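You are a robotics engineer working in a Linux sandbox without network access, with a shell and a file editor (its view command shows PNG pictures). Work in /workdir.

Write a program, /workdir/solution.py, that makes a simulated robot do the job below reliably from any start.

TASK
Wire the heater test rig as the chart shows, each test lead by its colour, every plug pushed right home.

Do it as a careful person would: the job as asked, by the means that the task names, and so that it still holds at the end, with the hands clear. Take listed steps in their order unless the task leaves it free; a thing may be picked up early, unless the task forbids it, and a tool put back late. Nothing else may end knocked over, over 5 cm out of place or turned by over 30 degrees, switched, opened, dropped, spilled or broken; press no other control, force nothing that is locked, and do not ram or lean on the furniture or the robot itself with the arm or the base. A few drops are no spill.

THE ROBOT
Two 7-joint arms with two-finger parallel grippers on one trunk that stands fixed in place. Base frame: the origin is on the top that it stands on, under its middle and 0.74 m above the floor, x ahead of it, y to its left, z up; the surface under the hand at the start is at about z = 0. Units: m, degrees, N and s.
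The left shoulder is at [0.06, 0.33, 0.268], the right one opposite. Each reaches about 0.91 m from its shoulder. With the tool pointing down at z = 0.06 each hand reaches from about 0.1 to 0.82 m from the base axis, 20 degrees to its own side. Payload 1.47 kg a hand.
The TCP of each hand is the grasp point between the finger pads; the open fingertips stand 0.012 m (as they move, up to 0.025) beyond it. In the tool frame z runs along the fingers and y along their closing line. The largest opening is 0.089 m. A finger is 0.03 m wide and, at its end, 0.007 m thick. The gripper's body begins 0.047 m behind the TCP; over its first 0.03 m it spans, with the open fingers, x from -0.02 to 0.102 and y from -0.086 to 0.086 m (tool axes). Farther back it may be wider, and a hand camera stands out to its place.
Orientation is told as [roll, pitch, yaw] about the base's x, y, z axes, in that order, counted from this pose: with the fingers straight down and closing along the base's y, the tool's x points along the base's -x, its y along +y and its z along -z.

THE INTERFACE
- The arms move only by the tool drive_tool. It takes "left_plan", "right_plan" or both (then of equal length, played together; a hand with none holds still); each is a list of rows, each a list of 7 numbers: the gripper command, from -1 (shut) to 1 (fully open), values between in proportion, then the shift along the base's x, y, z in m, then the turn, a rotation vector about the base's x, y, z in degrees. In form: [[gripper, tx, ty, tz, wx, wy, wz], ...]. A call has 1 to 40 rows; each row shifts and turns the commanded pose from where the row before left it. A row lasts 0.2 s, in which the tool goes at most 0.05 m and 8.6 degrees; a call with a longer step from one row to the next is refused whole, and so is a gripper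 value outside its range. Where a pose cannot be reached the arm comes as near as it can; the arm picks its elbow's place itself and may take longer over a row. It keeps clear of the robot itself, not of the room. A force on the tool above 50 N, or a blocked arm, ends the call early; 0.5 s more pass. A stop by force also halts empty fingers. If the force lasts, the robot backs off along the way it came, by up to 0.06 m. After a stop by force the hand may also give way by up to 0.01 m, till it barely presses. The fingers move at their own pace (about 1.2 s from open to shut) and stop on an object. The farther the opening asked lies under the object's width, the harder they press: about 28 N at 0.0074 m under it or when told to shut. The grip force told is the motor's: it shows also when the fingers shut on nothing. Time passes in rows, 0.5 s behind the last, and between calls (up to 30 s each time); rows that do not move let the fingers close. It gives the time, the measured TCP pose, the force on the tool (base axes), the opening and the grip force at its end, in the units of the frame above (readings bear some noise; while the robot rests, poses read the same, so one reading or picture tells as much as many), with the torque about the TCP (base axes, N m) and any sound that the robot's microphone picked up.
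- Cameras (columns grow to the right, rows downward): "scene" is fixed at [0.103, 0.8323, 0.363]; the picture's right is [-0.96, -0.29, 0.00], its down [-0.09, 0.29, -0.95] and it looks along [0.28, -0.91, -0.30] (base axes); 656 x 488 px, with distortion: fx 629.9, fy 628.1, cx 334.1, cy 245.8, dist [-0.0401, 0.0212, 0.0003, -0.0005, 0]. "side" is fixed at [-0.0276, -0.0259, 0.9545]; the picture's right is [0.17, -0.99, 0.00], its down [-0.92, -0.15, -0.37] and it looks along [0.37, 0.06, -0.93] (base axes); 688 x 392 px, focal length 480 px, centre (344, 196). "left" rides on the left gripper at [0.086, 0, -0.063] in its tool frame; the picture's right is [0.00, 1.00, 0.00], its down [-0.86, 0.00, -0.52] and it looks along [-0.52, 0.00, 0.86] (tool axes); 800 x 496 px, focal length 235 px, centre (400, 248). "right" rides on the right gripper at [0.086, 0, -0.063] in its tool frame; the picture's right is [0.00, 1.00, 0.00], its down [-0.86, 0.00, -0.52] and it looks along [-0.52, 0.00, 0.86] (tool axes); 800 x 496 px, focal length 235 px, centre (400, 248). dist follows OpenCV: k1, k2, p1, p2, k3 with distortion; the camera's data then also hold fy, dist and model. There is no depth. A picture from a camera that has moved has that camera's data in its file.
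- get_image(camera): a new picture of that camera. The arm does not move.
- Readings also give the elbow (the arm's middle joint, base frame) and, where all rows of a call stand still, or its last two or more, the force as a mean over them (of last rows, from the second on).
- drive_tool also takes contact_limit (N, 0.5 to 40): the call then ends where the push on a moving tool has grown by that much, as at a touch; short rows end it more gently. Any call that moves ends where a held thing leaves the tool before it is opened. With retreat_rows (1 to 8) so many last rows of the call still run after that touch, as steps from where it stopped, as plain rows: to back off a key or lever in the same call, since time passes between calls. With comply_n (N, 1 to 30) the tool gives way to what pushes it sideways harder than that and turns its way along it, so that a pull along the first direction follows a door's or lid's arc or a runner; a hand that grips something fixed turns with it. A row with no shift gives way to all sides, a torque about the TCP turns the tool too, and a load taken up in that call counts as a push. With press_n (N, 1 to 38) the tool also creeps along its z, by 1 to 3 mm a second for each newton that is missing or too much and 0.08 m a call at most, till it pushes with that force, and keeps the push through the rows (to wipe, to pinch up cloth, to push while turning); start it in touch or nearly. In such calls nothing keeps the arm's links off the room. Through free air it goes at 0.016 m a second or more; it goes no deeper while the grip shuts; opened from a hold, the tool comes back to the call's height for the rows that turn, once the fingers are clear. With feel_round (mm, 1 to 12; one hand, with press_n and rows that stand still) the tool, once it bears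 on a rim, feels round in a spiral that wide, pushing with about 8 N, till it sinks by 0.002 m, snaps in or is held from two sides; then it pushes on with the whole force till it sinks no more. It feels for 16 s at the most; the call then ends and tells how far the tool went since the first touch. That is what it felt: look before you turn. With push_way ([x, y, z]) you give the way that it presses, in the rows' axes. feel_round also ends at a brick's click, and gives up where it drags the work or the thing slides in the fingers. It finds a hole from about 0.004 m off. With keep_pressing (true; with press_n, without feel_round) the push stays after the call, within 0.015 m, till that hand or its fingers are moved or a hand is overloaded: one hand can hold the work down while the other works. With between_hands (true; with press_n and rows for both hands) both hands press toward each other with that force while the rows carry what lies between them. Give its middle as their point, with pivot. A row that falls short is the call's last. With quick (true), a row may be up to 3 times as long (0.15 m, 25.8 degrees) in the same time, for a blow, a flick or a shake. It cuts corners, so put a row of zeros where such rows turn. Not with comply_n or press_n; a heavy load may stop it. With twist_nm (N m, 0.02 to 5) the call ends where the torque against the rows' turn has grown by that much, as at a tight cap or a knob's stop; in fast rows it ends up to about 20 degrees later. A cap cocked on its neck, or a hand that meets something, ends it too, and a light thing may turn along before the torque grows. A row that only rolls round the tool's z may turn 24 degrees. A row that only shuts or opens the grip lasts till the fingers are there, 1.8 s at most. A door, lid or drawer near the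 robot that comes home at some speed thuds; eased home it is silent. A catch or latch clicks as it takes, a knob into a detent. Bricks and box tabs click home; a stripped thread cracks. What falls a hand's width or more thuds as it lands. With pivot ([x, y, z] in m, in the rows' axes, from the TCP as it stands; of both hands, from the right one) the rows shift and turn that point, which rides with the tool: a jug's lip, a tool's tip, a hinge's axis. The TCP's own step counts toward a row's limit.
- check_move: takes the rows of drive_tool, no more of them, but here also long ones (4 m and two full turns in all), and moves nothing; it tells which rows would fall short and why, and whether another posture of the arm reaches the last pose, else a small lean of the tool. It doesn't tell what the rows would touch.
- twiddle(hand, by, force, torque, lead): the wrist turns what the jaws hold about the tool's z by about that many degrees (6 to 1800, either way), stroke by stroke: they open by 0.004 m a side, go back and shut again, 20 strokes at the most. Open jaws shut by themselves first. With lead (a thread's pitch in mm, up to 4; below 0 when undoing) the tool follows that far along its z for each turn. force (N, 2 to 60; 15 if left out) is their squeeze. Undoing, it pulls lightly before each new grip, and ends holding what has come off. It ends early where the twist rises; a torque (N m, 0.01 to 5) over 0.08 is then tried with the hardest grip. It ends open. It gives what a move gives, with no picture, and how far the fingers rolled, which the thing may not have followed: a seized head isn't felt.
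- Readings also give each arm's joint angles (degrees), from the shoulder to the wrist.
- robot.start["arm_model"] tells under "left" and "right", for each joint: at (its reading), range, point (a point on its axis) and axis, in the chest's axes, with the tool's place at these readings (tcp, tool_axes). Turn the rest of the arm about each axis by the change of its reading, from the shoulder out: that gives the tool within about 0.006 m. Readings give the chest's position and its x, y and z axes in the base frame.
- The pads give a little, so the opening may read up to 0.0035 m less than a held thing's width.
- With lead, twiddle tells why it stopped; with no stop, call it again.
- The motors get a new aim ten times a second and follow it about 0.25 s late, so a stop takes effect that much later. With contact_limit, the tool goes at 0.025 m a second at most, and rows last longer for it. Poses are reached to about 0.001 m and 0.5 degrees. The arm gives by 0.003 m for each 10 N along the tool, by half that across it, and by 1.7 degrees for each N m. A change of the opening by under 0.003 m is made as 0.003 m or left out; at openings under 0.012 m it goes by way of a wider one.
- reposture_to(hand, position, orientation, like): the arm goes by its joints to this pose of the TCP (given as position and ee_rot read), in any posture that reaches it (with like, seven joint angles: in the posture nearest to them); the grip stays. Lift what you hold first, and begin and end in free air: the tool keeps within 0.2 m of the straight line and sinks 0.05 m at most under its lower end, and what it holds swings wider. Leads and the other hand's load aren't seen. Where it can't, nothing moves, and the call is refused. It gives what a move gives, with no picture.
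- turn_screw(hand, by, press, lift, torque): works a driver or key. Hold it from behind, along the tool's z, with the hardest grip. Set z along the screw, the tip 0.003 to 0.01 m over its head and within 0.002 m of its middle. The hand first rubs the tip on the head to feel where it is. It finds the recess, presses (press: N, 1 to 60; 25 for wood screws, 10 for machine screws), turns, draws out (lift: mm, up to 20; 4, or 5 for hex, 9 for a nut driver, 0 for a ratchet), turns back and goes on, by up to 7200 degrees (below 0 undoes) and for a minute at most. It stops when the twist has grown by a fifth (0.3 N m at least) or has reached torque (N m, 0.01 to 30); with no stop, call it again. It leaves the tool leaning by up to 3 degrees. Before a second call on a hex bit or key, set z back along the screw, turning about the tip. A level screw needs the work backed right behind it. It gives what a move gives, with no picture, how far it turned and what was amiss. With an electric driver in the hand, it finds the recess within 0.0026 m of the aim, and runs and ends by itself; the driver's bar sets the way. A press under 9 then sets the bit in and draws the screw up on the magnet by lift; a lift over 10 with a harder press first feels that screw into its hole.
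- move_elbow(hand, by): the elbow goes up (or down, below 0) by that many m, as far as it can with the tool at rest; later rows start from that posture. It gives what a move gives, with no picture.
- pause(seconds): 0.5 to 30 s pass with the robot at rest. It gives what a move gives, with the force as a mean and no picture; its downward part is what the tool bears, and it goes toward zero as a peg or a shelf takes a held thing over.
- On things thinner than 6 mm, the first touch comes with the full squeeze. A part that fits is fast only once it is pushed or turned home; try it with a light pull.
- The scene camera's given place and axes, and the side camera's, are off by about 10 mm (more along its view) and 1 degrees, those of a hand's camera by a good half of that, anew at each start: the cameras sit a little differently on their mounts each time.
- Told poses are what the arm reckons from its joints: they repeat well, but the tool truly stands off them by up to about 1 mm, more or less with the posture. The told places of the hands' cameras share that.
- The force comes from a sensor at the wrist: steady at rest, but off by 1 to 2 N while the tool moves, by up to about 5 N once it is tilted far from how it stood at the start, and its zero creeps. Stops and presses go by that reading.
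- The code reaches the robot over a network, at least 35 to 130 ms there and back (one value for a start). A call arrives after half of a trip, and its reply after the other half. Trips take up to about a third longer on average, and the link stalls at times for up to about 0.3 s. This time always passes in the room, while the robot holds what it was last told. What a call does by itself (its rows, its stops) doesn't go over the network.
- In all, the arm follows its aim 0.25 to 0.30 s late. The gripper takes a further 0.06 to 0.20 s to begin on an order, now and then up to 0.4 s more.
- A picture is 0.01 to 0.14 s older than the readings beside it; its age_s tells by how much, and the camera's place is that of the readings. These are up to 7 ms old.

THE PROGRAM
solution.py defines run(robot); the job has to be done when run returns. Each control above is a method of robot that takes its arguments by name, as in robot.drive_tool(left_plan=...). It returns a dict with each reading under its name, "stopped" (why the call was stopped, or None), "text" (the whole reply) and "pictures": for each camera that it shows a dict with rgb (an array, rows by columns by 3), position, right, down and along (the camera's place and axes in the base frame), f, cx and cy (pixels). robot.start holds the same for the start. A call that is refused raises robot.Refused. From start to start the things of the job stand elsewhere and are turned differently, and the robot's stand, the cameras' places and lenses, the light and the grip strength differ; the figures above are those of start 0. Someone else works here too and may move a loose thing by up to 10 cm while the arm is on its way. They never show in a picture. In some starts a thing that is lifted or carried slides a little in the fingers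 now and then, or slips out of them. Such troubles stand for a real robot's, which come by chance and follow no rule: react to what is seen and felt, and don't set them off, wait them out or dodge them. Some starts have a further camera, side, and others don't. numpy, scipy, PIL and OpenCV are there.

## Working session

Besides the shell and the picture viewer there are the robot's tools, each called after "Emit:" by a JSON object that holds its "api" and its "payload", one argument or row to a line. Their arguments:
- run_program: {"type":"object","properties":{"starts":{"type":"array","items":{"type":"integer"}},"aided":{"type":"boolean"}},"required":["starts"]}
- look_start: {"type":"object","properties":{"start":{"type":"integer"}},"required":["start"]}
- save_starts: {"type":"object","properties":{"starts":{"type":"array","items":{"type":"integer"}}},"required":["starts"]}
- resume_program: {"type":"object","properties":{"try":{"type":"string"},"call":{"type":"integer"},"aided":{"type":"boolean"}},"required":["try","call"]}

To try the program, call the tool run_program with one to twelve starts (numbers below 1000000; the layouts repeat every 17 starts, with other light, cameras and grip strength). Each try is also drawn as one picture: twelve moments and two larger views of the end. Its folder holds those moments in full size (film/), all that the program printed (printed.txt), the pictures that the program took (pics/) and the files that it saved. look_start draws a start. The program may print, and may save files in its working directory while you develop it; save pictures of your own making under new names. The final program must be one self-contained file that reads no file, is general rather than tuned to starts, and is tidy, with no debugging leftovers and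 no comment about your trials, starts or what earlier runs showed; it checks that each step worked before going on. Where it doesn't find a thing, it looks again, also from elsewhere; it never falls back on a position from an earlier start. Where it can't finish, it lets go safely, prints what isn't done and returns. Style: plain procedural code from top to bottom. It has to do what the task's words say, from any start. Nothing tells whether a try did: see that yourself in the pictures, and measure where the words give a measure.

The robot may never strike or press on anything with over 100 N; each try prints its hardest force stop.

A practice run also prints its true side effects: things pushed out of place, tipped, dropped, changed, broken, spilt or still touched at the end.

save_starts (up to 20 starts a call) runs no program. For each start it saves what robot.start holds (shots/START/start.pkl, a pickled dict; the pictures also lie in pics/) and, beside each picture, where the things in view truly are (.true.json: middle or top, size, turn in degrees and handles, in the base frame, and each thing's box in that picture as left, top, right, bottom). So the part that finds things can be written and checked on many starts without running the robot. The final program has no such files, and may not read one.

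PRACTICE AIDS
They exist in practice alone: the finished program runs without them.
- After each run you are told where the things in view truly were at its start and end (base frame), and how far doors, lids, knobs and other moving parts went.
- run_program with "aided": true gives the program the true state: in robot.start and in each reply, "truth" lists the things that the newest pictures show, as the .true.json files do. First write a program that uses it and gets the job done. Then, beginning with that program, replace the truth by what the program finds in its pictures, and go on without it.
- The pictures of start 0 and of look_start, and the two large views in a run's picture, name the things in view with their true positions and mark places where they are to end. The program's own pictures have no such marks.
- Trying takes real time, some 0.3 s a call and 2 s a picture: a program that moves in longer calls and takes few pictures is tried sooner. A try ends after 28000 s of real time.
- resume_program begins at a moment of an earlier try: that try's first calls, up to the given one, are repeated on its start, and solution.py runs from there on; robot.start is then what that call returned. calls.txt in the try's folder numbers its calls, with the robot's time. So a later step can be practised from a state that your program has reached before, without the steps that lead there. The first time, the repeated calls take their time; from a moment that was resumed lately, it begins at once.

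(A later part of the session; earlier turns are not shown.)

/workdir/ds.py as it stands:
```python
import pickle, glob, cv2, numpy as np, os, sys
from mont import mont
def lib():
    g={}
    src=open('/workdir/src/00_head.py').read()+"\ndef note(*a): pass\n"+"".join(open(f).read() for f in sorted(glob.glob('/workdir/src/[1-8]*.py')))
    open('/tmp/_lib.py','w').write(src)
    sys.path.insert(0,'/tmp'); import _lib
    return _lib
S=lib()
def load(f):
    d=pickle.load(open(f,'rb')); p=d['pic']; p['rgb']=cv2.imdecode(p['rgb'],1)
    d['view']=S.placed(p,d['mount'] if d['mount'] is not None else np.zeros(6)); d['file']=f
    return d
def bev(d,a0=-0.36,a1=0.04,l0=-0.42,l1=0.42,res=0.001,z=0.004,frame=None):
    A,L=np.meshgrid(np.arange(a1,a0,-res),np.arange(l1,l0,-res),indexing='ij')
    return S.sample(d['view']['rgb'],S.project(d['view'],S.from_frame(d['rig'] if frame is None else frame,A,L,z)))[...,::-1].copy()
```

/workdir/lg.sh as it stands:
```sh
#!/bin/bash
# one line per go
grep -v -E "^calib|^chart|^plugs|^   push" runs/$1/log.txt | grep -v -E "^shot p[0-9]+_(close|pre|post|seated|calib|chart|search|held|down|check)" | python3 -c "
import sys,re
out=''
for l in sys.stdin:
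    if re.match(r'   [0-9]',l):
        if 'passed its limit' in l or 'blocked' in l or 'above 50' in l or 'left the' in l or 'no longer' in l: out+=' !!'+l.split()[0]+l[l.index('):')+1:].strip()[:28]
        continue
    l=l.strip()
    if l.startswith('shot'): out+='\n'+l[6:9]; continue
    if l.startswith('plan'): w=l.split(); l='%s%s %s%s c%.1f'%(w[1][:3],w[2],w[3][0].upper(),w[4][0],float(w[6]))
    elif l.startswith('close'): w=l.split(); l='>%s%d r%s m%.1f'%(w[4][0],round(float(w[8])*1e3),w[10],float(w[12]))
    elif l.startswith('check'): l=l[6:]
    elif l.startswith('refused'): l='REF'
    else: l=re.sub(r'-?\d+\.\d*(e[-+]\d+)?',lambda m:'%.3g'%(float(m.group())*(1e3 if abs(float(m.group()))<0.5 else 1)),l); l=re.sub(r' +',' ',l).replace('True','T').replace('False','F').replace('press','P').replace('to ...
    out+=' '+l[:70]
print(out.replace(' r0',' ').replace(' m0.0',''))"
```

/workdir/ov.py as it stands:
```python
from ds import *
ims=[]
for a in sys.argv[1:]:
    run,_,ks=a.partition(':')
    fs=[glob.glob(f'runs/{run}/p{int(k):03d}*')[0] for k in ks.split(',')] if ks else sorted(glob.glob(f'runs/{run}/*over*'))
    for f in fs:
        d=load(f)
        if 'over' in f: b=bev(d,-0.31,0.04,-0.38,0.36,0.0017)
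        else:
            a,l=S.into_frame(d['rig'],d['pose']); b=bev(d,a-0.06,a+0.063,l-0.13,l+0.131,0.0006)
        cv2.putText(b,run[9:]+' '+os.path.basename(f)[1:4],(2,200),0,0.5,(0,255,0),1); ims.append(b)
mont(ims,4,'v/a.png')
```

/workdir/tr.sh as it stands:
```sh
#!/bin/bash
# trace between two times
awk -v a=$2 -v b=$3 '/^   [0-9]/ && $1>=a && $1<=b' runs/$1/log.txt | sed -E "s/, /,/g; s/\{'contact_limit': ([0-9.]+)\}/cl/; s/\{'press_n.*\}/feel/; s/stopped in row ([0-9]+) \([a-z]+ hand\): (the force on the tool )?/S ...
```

View /workdir/v/a.png

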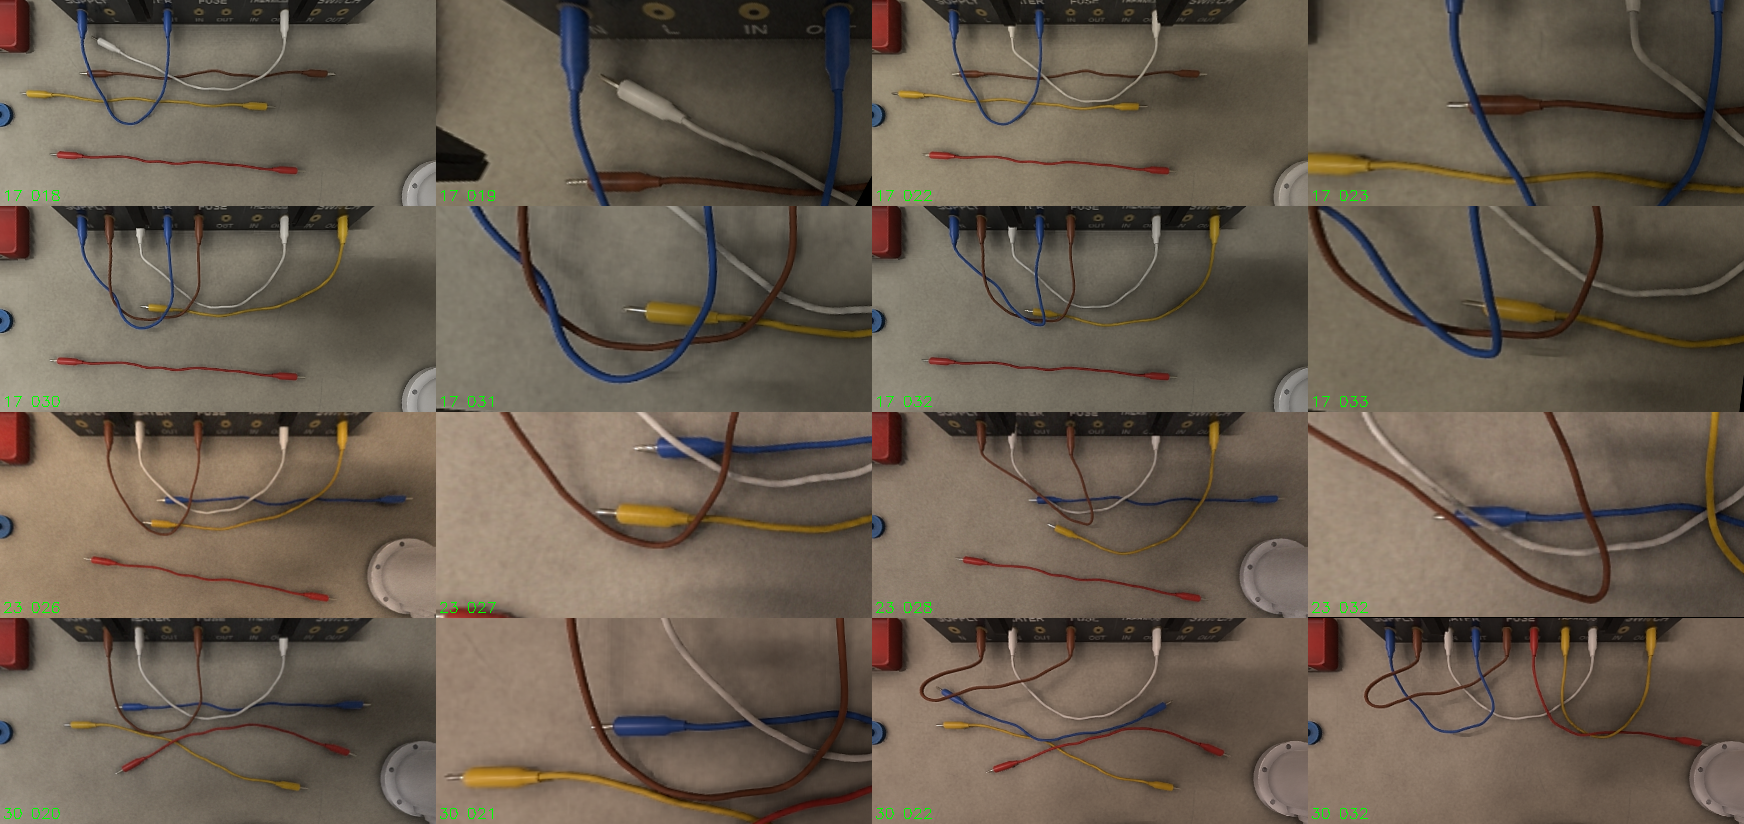

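```bash
cd /workdir && ./tr.sh 012_start29 442 452 1 165; echo; ./tr.sh 012_start29 596 600 1 165; echo; grep -h blocked runs/012_start25/log.txt | sed 's/, /,/g' | cut -c4-150; grep -B2 -h "left the tool" runs/012_start*/log.txt | cut -c1-110; for s in 17 18 23 25 28 29 30 32; do python3 - <<EOF
import re
E={'l':[], 'r':[]}
for l in open('runs/012_start$s/log.txt'):
    m=re.match(r'   [\d.]+ ([lr]) .* el \[([^]]*)\]',l)
    if m: E[m.group(1)].append(eval(m.group(2)))
print($s,{h:(min(e[0] for e in E[h]),max(abs(e[1]) for e in E[h])) for h in E},end='; ')
EOF
done; echo; for s in 18 32; do ./lg.sh 012_start$s | tail -n +2 | cut -c1-110 | tail -13; done
```

```text
442.2 r 0 [0.2468,-0.1496,0.1697] [0.1,0.1,-99.4] F [0.4,0.0,-0.1] gap 0.07 el [-0.15,-0.29,0.47] q [0,-53,41,159,34,70,-67] reposture  
443.4 r 3 [0.1988,-0.1957,0.1198] [-0.1,0.1,-99.3] F [-0.1,0.0,0.1] gap 0.07 el [-0.19,-0.35,0.42] q [11,-67,39,175,38,71,-66]   
446.2 r 1 [0.199,-0.1955,0.1199] [-0.2,0.0,-99.3] F [0.3,0.1,-0.1] gap 0.0184 el [-0.2,-0.35,0.42] q [11,-67,39,175,38,71,-66]   
448.8 r 4 [0.2,-0.1964,0.1212] [-0.5,0.3,-99.5] F [0.3,0.3,-0.1] gap 0.0184 el [-0.12,-0.46,0.47] q [37,-58,8,177,8,61,-43]   STOP1 the arm was blocked (forearm o
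449.5 r 1 [0.2,-0.1965,0.1212] [-0.5,0.4,-99.5] F [0.5,0.3,-0.2] gap 0.0184 el [-0.12,-0.46,0.47] q [37,-58,8,177,8,61,-43]   
450.3 r 1 [0.2,-0.1965,0.1212] [-0.5,0.3,-99.5] F [0.2,0.3,-0.1] gap 0.0184 el [-0.12,-0.46,0.47] q [37,-58,8,177,8,61,-43]   
451.5 r 3 [0.2481,-0.1498,0.1698] [-0.5,0.3,-99.5] F [0.5,0.0,0.2] gap 0.0184 el [-0.07,-0.41,0.53] q [35,-40,8,161,7,60,-43]   

599.7 l 16 [0.3288,-0.0548,0.0644] [4.6,2.4,-5.3] F [0.7,12.3,-2.4] gap 0.0116 el [0.06,0.16,0.52] q [-77,-26,130,122,25,48,-148]   STOP16 the arm was blocked; th

619.4 r 12 [0.2426,-0.2128,0.0712] [7.8,-0.2,-87.8] F [0.4,-1.6,-1.6] gap 0.0188 el [0.01,-0.55,0.46] q [68,-56,-49,180,-58,53,-20] {'contact_limit
622.1 r 3 [0.2434,-0.2093,0.0765] [8.0,0.5,-87.7] F [0.3,0.6,-0.4] gap 0.0188 el [0.01,-0.56,0.45] q [69,-58,-50,179,-58,55,-19]   stopped in row 2
623.9 r 4 [0.2453,-0.2114,0.0814] [8.1,-0.2,-87.9] F [1.1,-2.1,-1.4] gap 0.0188 el [0.0,-0.55,0.46] q [66,-57,-45,179,-54,54,-21]   stopped in row 
   373.1 r 4 [0.294, 0.2266, 0.0711] [-0.1, -0.2, 57.4] F [-0.2, 0.3, 0.4] gap 0.0192 el [0.16, -0.14, 0.47] q
   376.6 r 13 [0.2952, 0.2287, 0.0298] [0.3, -0.2, 57.3] F [0.7, 0.1, 1.2] gap 0.0192 el [0.17, -0.13, 0.46] q
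   377.9 r 1 [0.2944, 0.2279, 0.0299] [0.5, 0.1, 57.2] F [2.0, -0.1, 1.7] gap 0.0124 el [0.17, -0.13, 0.46] q 
17 {'l': (-0.18, 0.47), 'r': (-0.21, 0.41)}; 18 {'l': (-0.12, 0.31), 'r': (-0.19, 0.63)}; 23 {'l': (-0.09, 0.41), 'r': (-0.23, 0.49)}; 25 {'l': (-0.11, 0.41), 'r': (-0.23, 0.56)}; 28 {'l': (-0.2, 0.58), 'r': (-0.18, 0.41)}; 29 {'l': (-0.12, 0.42), 'r': (-0.2, 0.46)}; 30 {'l': (-0.19, 0.44), 'r': (-0.23, 0.48)}; 32 {'l': (-0.02, 0.31), 'r': (-0.16, 0.53)}; 
032 blu3 Lr c6.6 >r12  m1.3
034 blu3 Lr c7.1 >r-24  m2.2
036 blu3 Rd c7.3 >d-8  m2.2
038 blu3 Lr c8.0 >r12  m1.4
040 blu3 Lr c8.6 >r-24  m2.2
042 blu3 Rd c8.8 >d-8  m2.2
044 blu3 Lr c9.4 >r12  m1.8 >r-47  m5.6 >r12  m1.4
048 blu3 Lr c9.9 >r-47  m6.4 t 3.1 0.6 lay [ -96 0 -64.7]
050 blu3 Ld c0.0 >d-8  t 12 0.9 P 12 7.8 T OK
052 yel9 Rd c0.6 >d-12  t 11.5 0.4 feel -0.9 off [ 10 -0.6 0 ] P 19 4.5 T OK
054 yel6 Ld c2.3 >d-4  m2.2 t 11.5 4.5 feel 5.6 off [ 12.7 -0.5 -0.2] P 23 2.7 F P 18 2 T OK
056 red5 Ld c0.0 >d-8  t 11.5 0.2 feel 5.3 off [ 11.2 0.9 -0.7] P 17 4.9 T OK 0:0.92/-0.5 1:0.96/-1.8 2:0.97/0
061
034 whi7 Rr c3.0 >r-8  t 11.9 0.6 lay [ -60 -140 -61]
036 whi7 Rd c0.0 >d-8  t 11.9 0.1 P 17 8.9 T OK
038 blu0 Ld c0.6 >d-4  m2.0 t 11.5 3.4 P 16 6.8 T OK
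040 blu3 Rr c5.2 >r-8  m2.2
042 blu3 Rr c5.6 >r12  m2.2
044 blu3 Rr c5.6 >r-24  m2.2
046 blu3 Rr c6.8 >r-8  m2.2
048 blu3 Rr c7.1 >r12  m2.2
050 blu3 Rr c7.1 >r-24  m2.2
052 blu3 Rr c8.3 >r-8  m2.2
054 blu3 Rr c8.6 >r12  m2.0
056 blu3 Rr c8.6 >r-24  m2.2 0:0.94/-0.0 1:0.96/-0.3 2:0.95/0.1 3:0.00/14.2 4:0.96/-0.9 5:0.00/14.2 6:0.08/-8.
061
```

```bash
cd /workdir && python3 - <<'EOF'
import re,glob,numpy as np
for f in sorted(glob.glob('runs/012_*/log.txt')):
    prev=0
    for l in open(f):
        m=re.match(r'   ([\d.]+) r \d+ (\[[^]]*\]) (\[[^]]*\]).* el (\[[^]]*\]) q (\[[^]]*\])',l)
        if m:
            p,o,e,q=[eval(m.group(k)) for k in (2,3,4,5)]
            if e[1]<-0.44 and prev>=-0.44: print(f[14:16],m.group(1),'r %.3f z %.2f'%(np.hypot(p[0]-.06,p[1]+.33),p[2]),o[0],e,q)
            prev=e[1]
EOF
python3 -c "
import pickle; print(pickle.load(open('/workdir/shots/0/start.pkl','rb'))['arm_model']['right']['range'])"
python3 ov.py 012_start32:40,41 012_start18:36,37 012_start29:12,18,19,43,44,50,51,56 012_start25:12,16,30,50
```

```text
18 50.8 r 0.279 z 0.12 0.2 [-0.02, -0.5, 0.5] [59, -48, -21, 179, -69, 44, -80]
18 320.4 r 0.202 z 0.04 -0.2 [0.04, -0.55, 0.46] [72, -52, -68, 177, -66, 53, -20]
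18 342.6 r 0.204 z 0.04 0.0 [0.04, -0.55, 0.47] [72, -51, -68, 177, -66, 52, -19]
18 427.0 r 0.203 z 0.04 0.0 [0.04, -0.55, 0.46] [72, -52, -68, 177, -66, 53, -19]
18 512.0 r 0.203 z 0.04 0.1 [0.04, -0.57, 0.45] [74, -56, -71, 177, -69, 57, -17]
18 597.3 r 0.203 z 0.04 -0.1 [0.04, -0.57, 0.44] [75, -57, -72, 176, -69, 58, -17]
18 732.2 r 0.191 z 0.07 0.2 [0.05, -0.62, 0.35] [79, -78, -66, 177, -65, 79, -17]
23 48.8 r 0.260 z 0.14 0.3 [-0.06, -0.48, 0.49] [52, -51, 1, 176, -11, 43, -137]
23 675.6 r 0.225 z 0.09 0.0 [-0.07, -0.45, 0.51] [52, -43, 32, 174, 28, 49, -26]
25 617.2 r 0.217 z 0.07 7.8 [-0.01, -0.52, 0.48] [60, -51, -38, 181, -48, 46, -26]
29 47.4 r 0.289 z 0.14 0.3 [-0.04, -0.45, 0.52] [50, -41, 0, 171, -11, 37, -144]
29 448.8 r 0.194 z 0.12 -0.5 [-0.12, -0.46, 0.47] [37, -58, 8, 177, 8, 61, -43]
29 466.5 r 0.193 z 0.11 -0.3 [-0.1, -0.46, 0.48] [39, -55, 4, 178, 4, 57, -40]
30 47.7 r 0.279 z 0.14 -0.1 [-0.03, -0.46, 0.52] [57, -43, -2, 171, -16, 41, -130]
30 381.4 r 0.224 z 0.09 0.1 [-0.06, -0.46, 0.51] [56, -44, 30, 174, 28, 49, -3]
30 404.5 r 0.259 z 0.17 -0.4 [-0.05, -0.45, 0.52] [42, -42, -20, 161, -15, 61, -133]
32 82.6 r 0.313 z 0.25 0.2 [-0.16, -0.53, 0.27] [33, -94, -62, 181, -66, 38, -176]
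[[-175.0, 175.0], [-116.0, 118.0], [-175.0, 175.0], [-3.0, 181.0], [-175.0, 175.0], [-95.0, 178.0], [-175.0, 175.0]]
```

View /workdir/v/a.png

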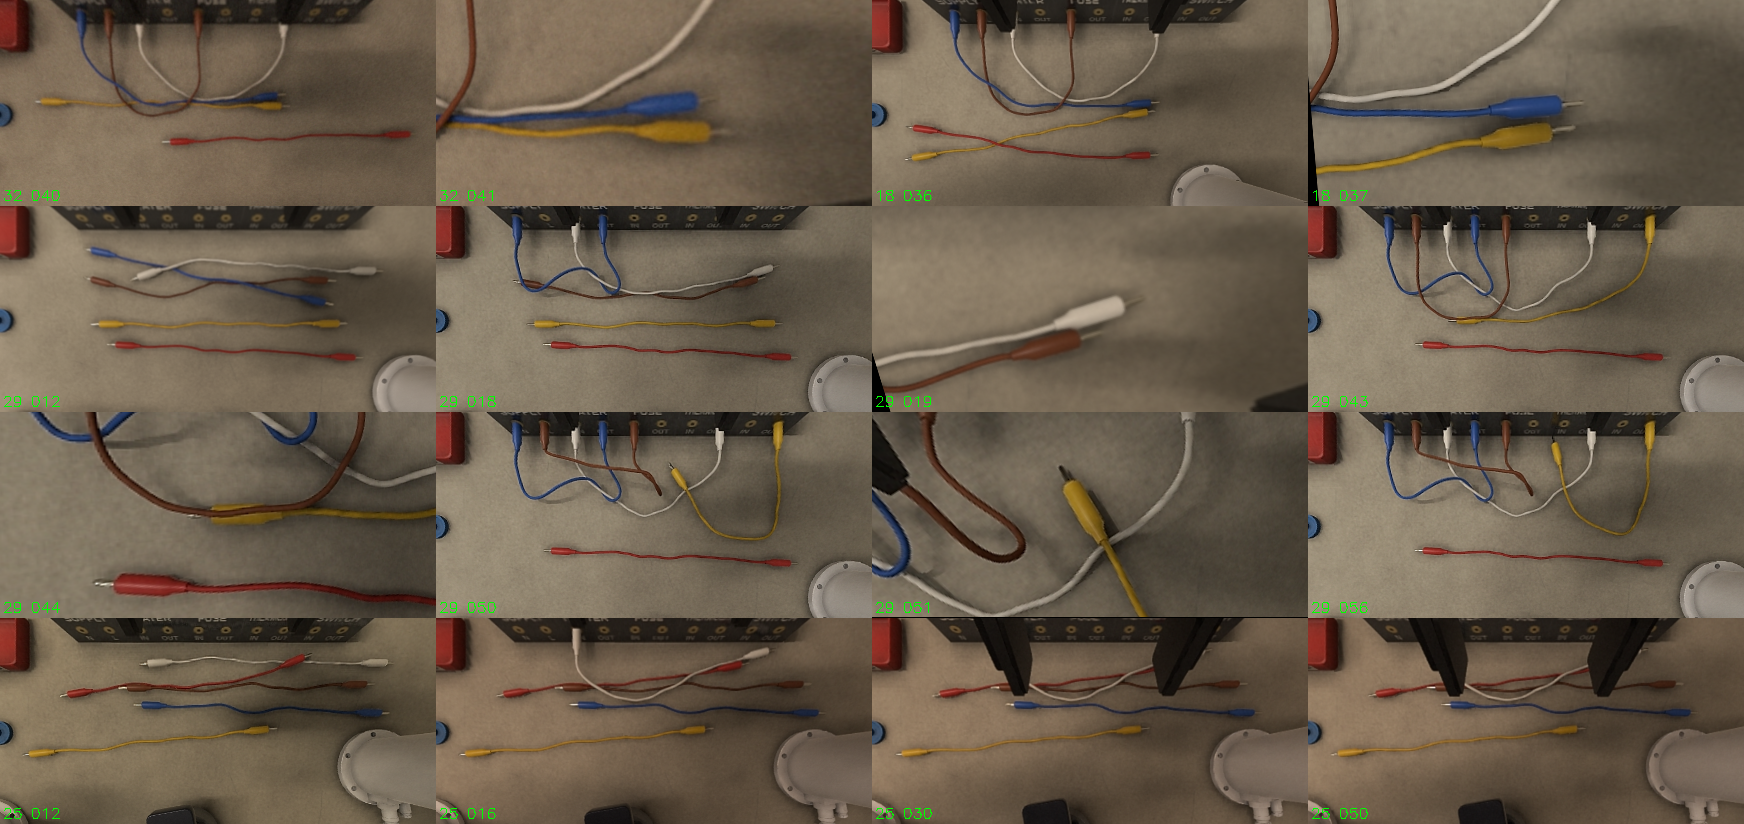

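```bash
cd /workdir && wc -l src/*.py && cat src/00_head.py src/dbg.py src/10_motion.py
```

```text
   27 src/00_head.py
  180 src/10_motion.py
  131 src/20_see.py
   30 src/25_chart.py
  109 src/30_plugs.py
   96 src/40_survey.py
  196 src/50_plan.py
  202 src/60_work.py
   28 src/90_run.py
   32 src/dbg.py
   27 src/x_data.py
   17 src/x_ins.py
   18 src/x_probe.py
 1093 total
"""Wires the heater test rig: reads the chart, then plugs each test lead in, end by end."""
import cv2
import numpy as np
from scipy import ndimage
from scipy.optimize import least_squares
from scipy.spatial.transform import Rotation

HANDS = {"left": 1, "right": -1}
FINGERS_DOWN = np.diag([-1.0, 1.0, -1.0])
FULL_GAP = 0.0888
TIP_REACH = 0.0248      # nearly shut fingertips stand this far beyond the TCP
WORK_GAP, LOOK_GAP = 0.019, 0.07
CARRY_Z, HOVER_Z, TRAVEL_Z = 0.09, 0.12, 0.17

# The rig. Its frame: origin on the bench under the middle of the socket row, x into the rig, y to the left.
SOCKET_Y = np.array([0.09 * (2 - k // 2) + 0.021 * (1 - 2 * (k % 2)) for k in range(10)])
SOCKET_Z = 0.033
RING_RADIUS, HOLE_RADIUS = 0.007, 0.0023
RIG_HALF_LENGTH = 0.228

# The leads' colours: log of red to green, log of blue to green, against a neutral ground.
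COLOURS = {"white": (0.0, 0.0), "brown": (0.48, -0.31), "red": (1.09, -0.06), "yellow": (0.18, -1.25), "blue": (-0.5, 0.63)}

# A plug, along its axis from its middle.
PIN_TIP, BODY_FRONT, BODY_BACK, PLUG_BACK = 0.027, 0.013, -0.015, -0.027
PLUG_RADIUS, CORD_RADIUS = 0.006, 0.002
TAIL_HOLD = -0.033      # held here, the fingers' edges lie just behind the body


LOG = open("log.txt", "w")
np.set_printoptions(suppress=True, linewidth=200)


def note(*words):
    print(*words, file=LOG, flush=True)


def trace(job, hand, rows, options):
    r = job["reply"]
    note("  ", r["time_s"], hand[0], len(rows), r[hand + "_position"], r[hand + "_ee_rot"], "F", r[hand + "_wrist_force"], "gap", r[hand + "_finger_gap"],
          "el", np.round(r[hand + "_elbow"], 2).tolist(), "q", np.round(r[hand + "_joint angles"]).astype(int).tolist(), options or "", r.get("heard", ""), (r["stopped"] or "")[:110])


SHOTS = []


def keep(job, hand, picture, tag):
    import pickle
    name = "p%03d_%s.pkl" % (len(SHOTS), tag)
    SHOTS.append(name)
    small = dict(picture, rgb=cv2.imencode(".png", picture["rgb"])[1])
    pickle.dump({"pic": small, "hand": hand, "mount": job["mount"].get(hand), "rig": job["rig"].get(hand), "pose": measured(job, hand),
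                 "gap": job["reply"][hand + "_finger_gap"], "truth": job.get("truth")}, open(name, "wb"))
    note("shot", name)


def tell(word, g):
    note(word, g["colour"], g["socket"], g["hand"], "direct" if g["direct"] else "relay", "cost %.2f along %.3f roll %d mess %.2f" % (g["cost"], g["along"], g["pose"][5], g["mess"]),
         np.round(g["place"], 4), round(g["pose"][3]))


# ---------------------------------------------------------------- moving the arms
# A pose is [x, y, z, yaw, pitch, roll]. Its yaw is counted on through whole turns,
# so that it also tells how far the wrist is wound.

def unit(degrees):
    return np.array([np.cos(np.radians(degrees)), np.sin(np.radians(degrees))])


def bearing(vector):
    return np.degrees(np.arctan2(vector[1], vector[0]))


def wrap(degrees):
    return (degrees + 180.0) % 360.0 - 180.0


def axes_of(pose):
    return Rotation.from_euler("ZYX", pose[3:], degrees=True).as_matrix() @ FINGERS_DOWN


def shoulder(job, hand):
    return np.array(job["robot"].start["arm_model"][hand]["point"][0][:2])


def winding(job, hand, xy, yaw):
    """How far the wrist is wound: 180 is the middle of its range, 0 and 360 are its ends."""
    return yaw - bearing(np.asarray(xy[:2]) - shoulder(job, hand))


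def measured(job, hand):
    reply = job["reply"]
    position = reply[hand + "_position"]
    roll, pitch, yaw = reply[hand + "_ee_rot"]
    sense = np.sign(job["robot"].start["arm_model"][hand]["axis"][6][2])
    wound = 180.0 + sense * reply[hand + "_joint angles"][6]
    yaw += 360.0 * round((wound - winding(job, hand, position, yaw)) / 360.0)
    return np.array([*position, yaw, pitch, roll])


def wound_yaw(job, hand, xy, yaw):
    """That yaw with as many whole turns as keep the wrist within its range."""
    usual = 180.0 - 20.0 * HANDS[hand]
    return yaw + 360.0 * round((usual - winding(job, hand, xy, yaw)) / 360.0)


def rows_through(start, poses, gap, step, turn):
    grip = float(np.clip(2.0 * gap / FULL_GAP - 1.0, -1.0, 1.0))
    rows = []
    for goal in poses:
        change = np.asarray(goal, float) - start
        count = int(max(1, np.ceil(np.linalg.norm(change[:3]) / step), np.ceil(np.linalg.norm(change[3:]) / turn)))
        for k in range(count):
            before, after = start + change * k / count, start + change * (k + 1) / count
            spin = Rotation.from_matrix(axes_of(after) @ axes_of(before).T).as_rotvec(degrees=True)
            rows.append([grip, *(change[:3] / count).tolist(), *spin.tolist()])
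        start = start + change
    return rows


def drive(job, hand, rows, **options):
    job["reply"] = job["robot"].drive_tool(**{hand + "_plan": rows}, **options)
    job["heard"] += str(job["reply"].get("heard"))
    trace(job, hand, rows, options)
    return job["reply"]


def move(job, hand, poses, gap=None, step=0.04, **options):
    """Goes through the poses along straight lines. Tells whether the hand got there."""
    if gap is not None:
        job["gap"][hand] = gap
    rows = rows_through(job["aim"][hand], poses, job["gap"][hand], step, 7.5)
    stopped = None
    for first in range(0, len(rows), 40):
        stopped = drive(job, hand, rows[first:first + 40], **options)["stopped"]
        if stopped:
            break
    goal, now = np.array(poses[-1], float), measured(job, hand)
    miss = max(np.linalg.norm(now[:3] - goal[:3]) / 0.001, np.abs(now[3:] - goal[3:]).max() / 0.7)
    job["aim"][hand] = goal if miss < 1.0 and not stopped else now
    return miss < 4.0 and not stopped


def set_fingers(job, hand, gap):
    """Opens or shuts the fingers where the hand stands, and gives the opening that they came to."""
    move(job, hand, [job["aim"][hand]], gap)
    return job["reply"][hand + "_finger_gap"]


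def at_height(pose, height):
    return np.array([*pose[:2], height, *pose[3:]])


def drawn_back(pose, distance):
    return np.r_[pose[:3] - distance * axes_of(pose)[:, 2], pose[3:]]


def columns(job):
    """Where the arms' feet and the robot's mast stand, each with how far a hand has to keep from it."""
    return [(shoulder(job, hand), 0.19) for hand in HANDS] + [(np.array([-0.04, 0.0]), 0.16)]


def leeway(job, xy):
    """How much nearer to the robot itself a hand at that place could come."""
    return min(np.linalg.norm(xy[:2] - middle) - radius for middle, radius in columns(job))


def kept_off(job, pose, margin):
    """The nearest pose with that much leeway."""
    pose = np.array(pose, float)
    for middle, radius in columns(job):
        offset = pose[:2] - middle
        pose[:2] = middle + offset * max(1.0, (radius + margin) / np.linalg.norm(offset))
    return pose


def arm_at(model, angles):
    """The tool's place and axes and the elbow's place, in the chest's axes, at these joint angles."""
    turns = Rotation.from_rotvec(np.array(model["axis"]) * np.radians(angles - np.array(model["at"]))[:, None])
    spin, shift, elbow = np.eye(3), np.zeros(3), None
    for joint, (turn, point) in enumerate(zip(turns.as_matrix(), np.array(model["point"]))):
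        if joint == 3:
            elbow = spin @ point + shift
        shift = shift + spin @ (point - turn @ point)
        spin = spin @ turn
    return spin @ model["tcp"] + shift, spin @ np.array(model["tool_axes"]).T, elbow


def posture(job, hand, pose):
    """Joint angles for a pose with the elbow up and tucked in, away from whatever stands beside the robot."""
    model = job["robot"].start["arm_model"][hand]
    goal, axes = pose[:3] - np.array(job["reply"]["chest position"]), axes_of(pose)
    low, high = np.array(model["range"]).T + [[7.0], [-7.0]]

    def misses(angles):
        tcp, tool, elbow = arm_at(model, angles)
        outward = HANDS[hand] * (elbow[1] - model["point"][0][1])
        return np.r_[tcp - goal, 0.3 * Rotation.from_matrix(tool @ axes.T).as_rotvec(),
                     0.03 * max(0.0, outward + 0.05), 1e-5 * angles[[2, 4]]]

    swing = model["axis"][0][2] * bearing(pose[:2] - shoulder(job, hand))
    wrist = np.sign(model["axis"][6][2]) * (winding(job, hand, pose, pose[3]) - 180.0)
    guess = np.clip([swing, 0.0, 0.0, 115.0, 0.0, 70.0, wrist], low + 1.0, high - 1.0)
    return least_squares(misses, guess, bounds=(low, high), max_nfev=40).x


def travel(job, hand, pose):
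    """Takes the empty hand through free air to a pose, in a good posture. Tells whether it got there."""
    pose = np.array(pose, float)
    if job["aim"][hand][2] < TRAVEL_Z - 0.005:
        move(job, hand, [kept_off(job, at_height(job["aim"][hand], height), margin) for height, margin in ((HOVER_Z, 0.02), (TRAVEL_Z, 0.07))])
    over = kept_off(job, at_height(pose, max(pose[2], TRAVEL_Z)), 0.07)
    try:
        job["reply"] = job["robot"].reposture_to(hand=hand, position=over[:3].tolist(), like=posture(job, hand, over).tolist(),
                                                 orientation=[float(wrap(a)) for a in over[:2:-1]])
        trace(job, hand, [], "reposture")
    except job["robot"].Refused as refusal:
        note("refused", refusal)
        return False
    job["aim"][hand] = measured(job, hand)
    if np.abs(job["aim"][hand] - over)[3] > 30.0:
        return False
    return move(job, hand, [pose], LOOK_GAP)


def park(job, hand):
    """Takes the hand high up in front of its own shoulder, out of the other's way."""
    for ahead, height in ((0.26, 0.61), (0.30, 0.54), (0.36, 0.44)):
        xy = shoulder(job, hand) + [ahead, 0.0]
        if travel(job, hand, [*xy, height, wound_yaw(job, hand, xy, 45.0 * HANDS[hand]), 0.0, 0.0]):
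            return


def take_turn(job, hand):
    """Clears the bench of the other arm, so that this one can work."""
    for other in HANDS:
        if other != hand and other in job["out"]:
            park(job, other)
    job["out"] = {hand}
```

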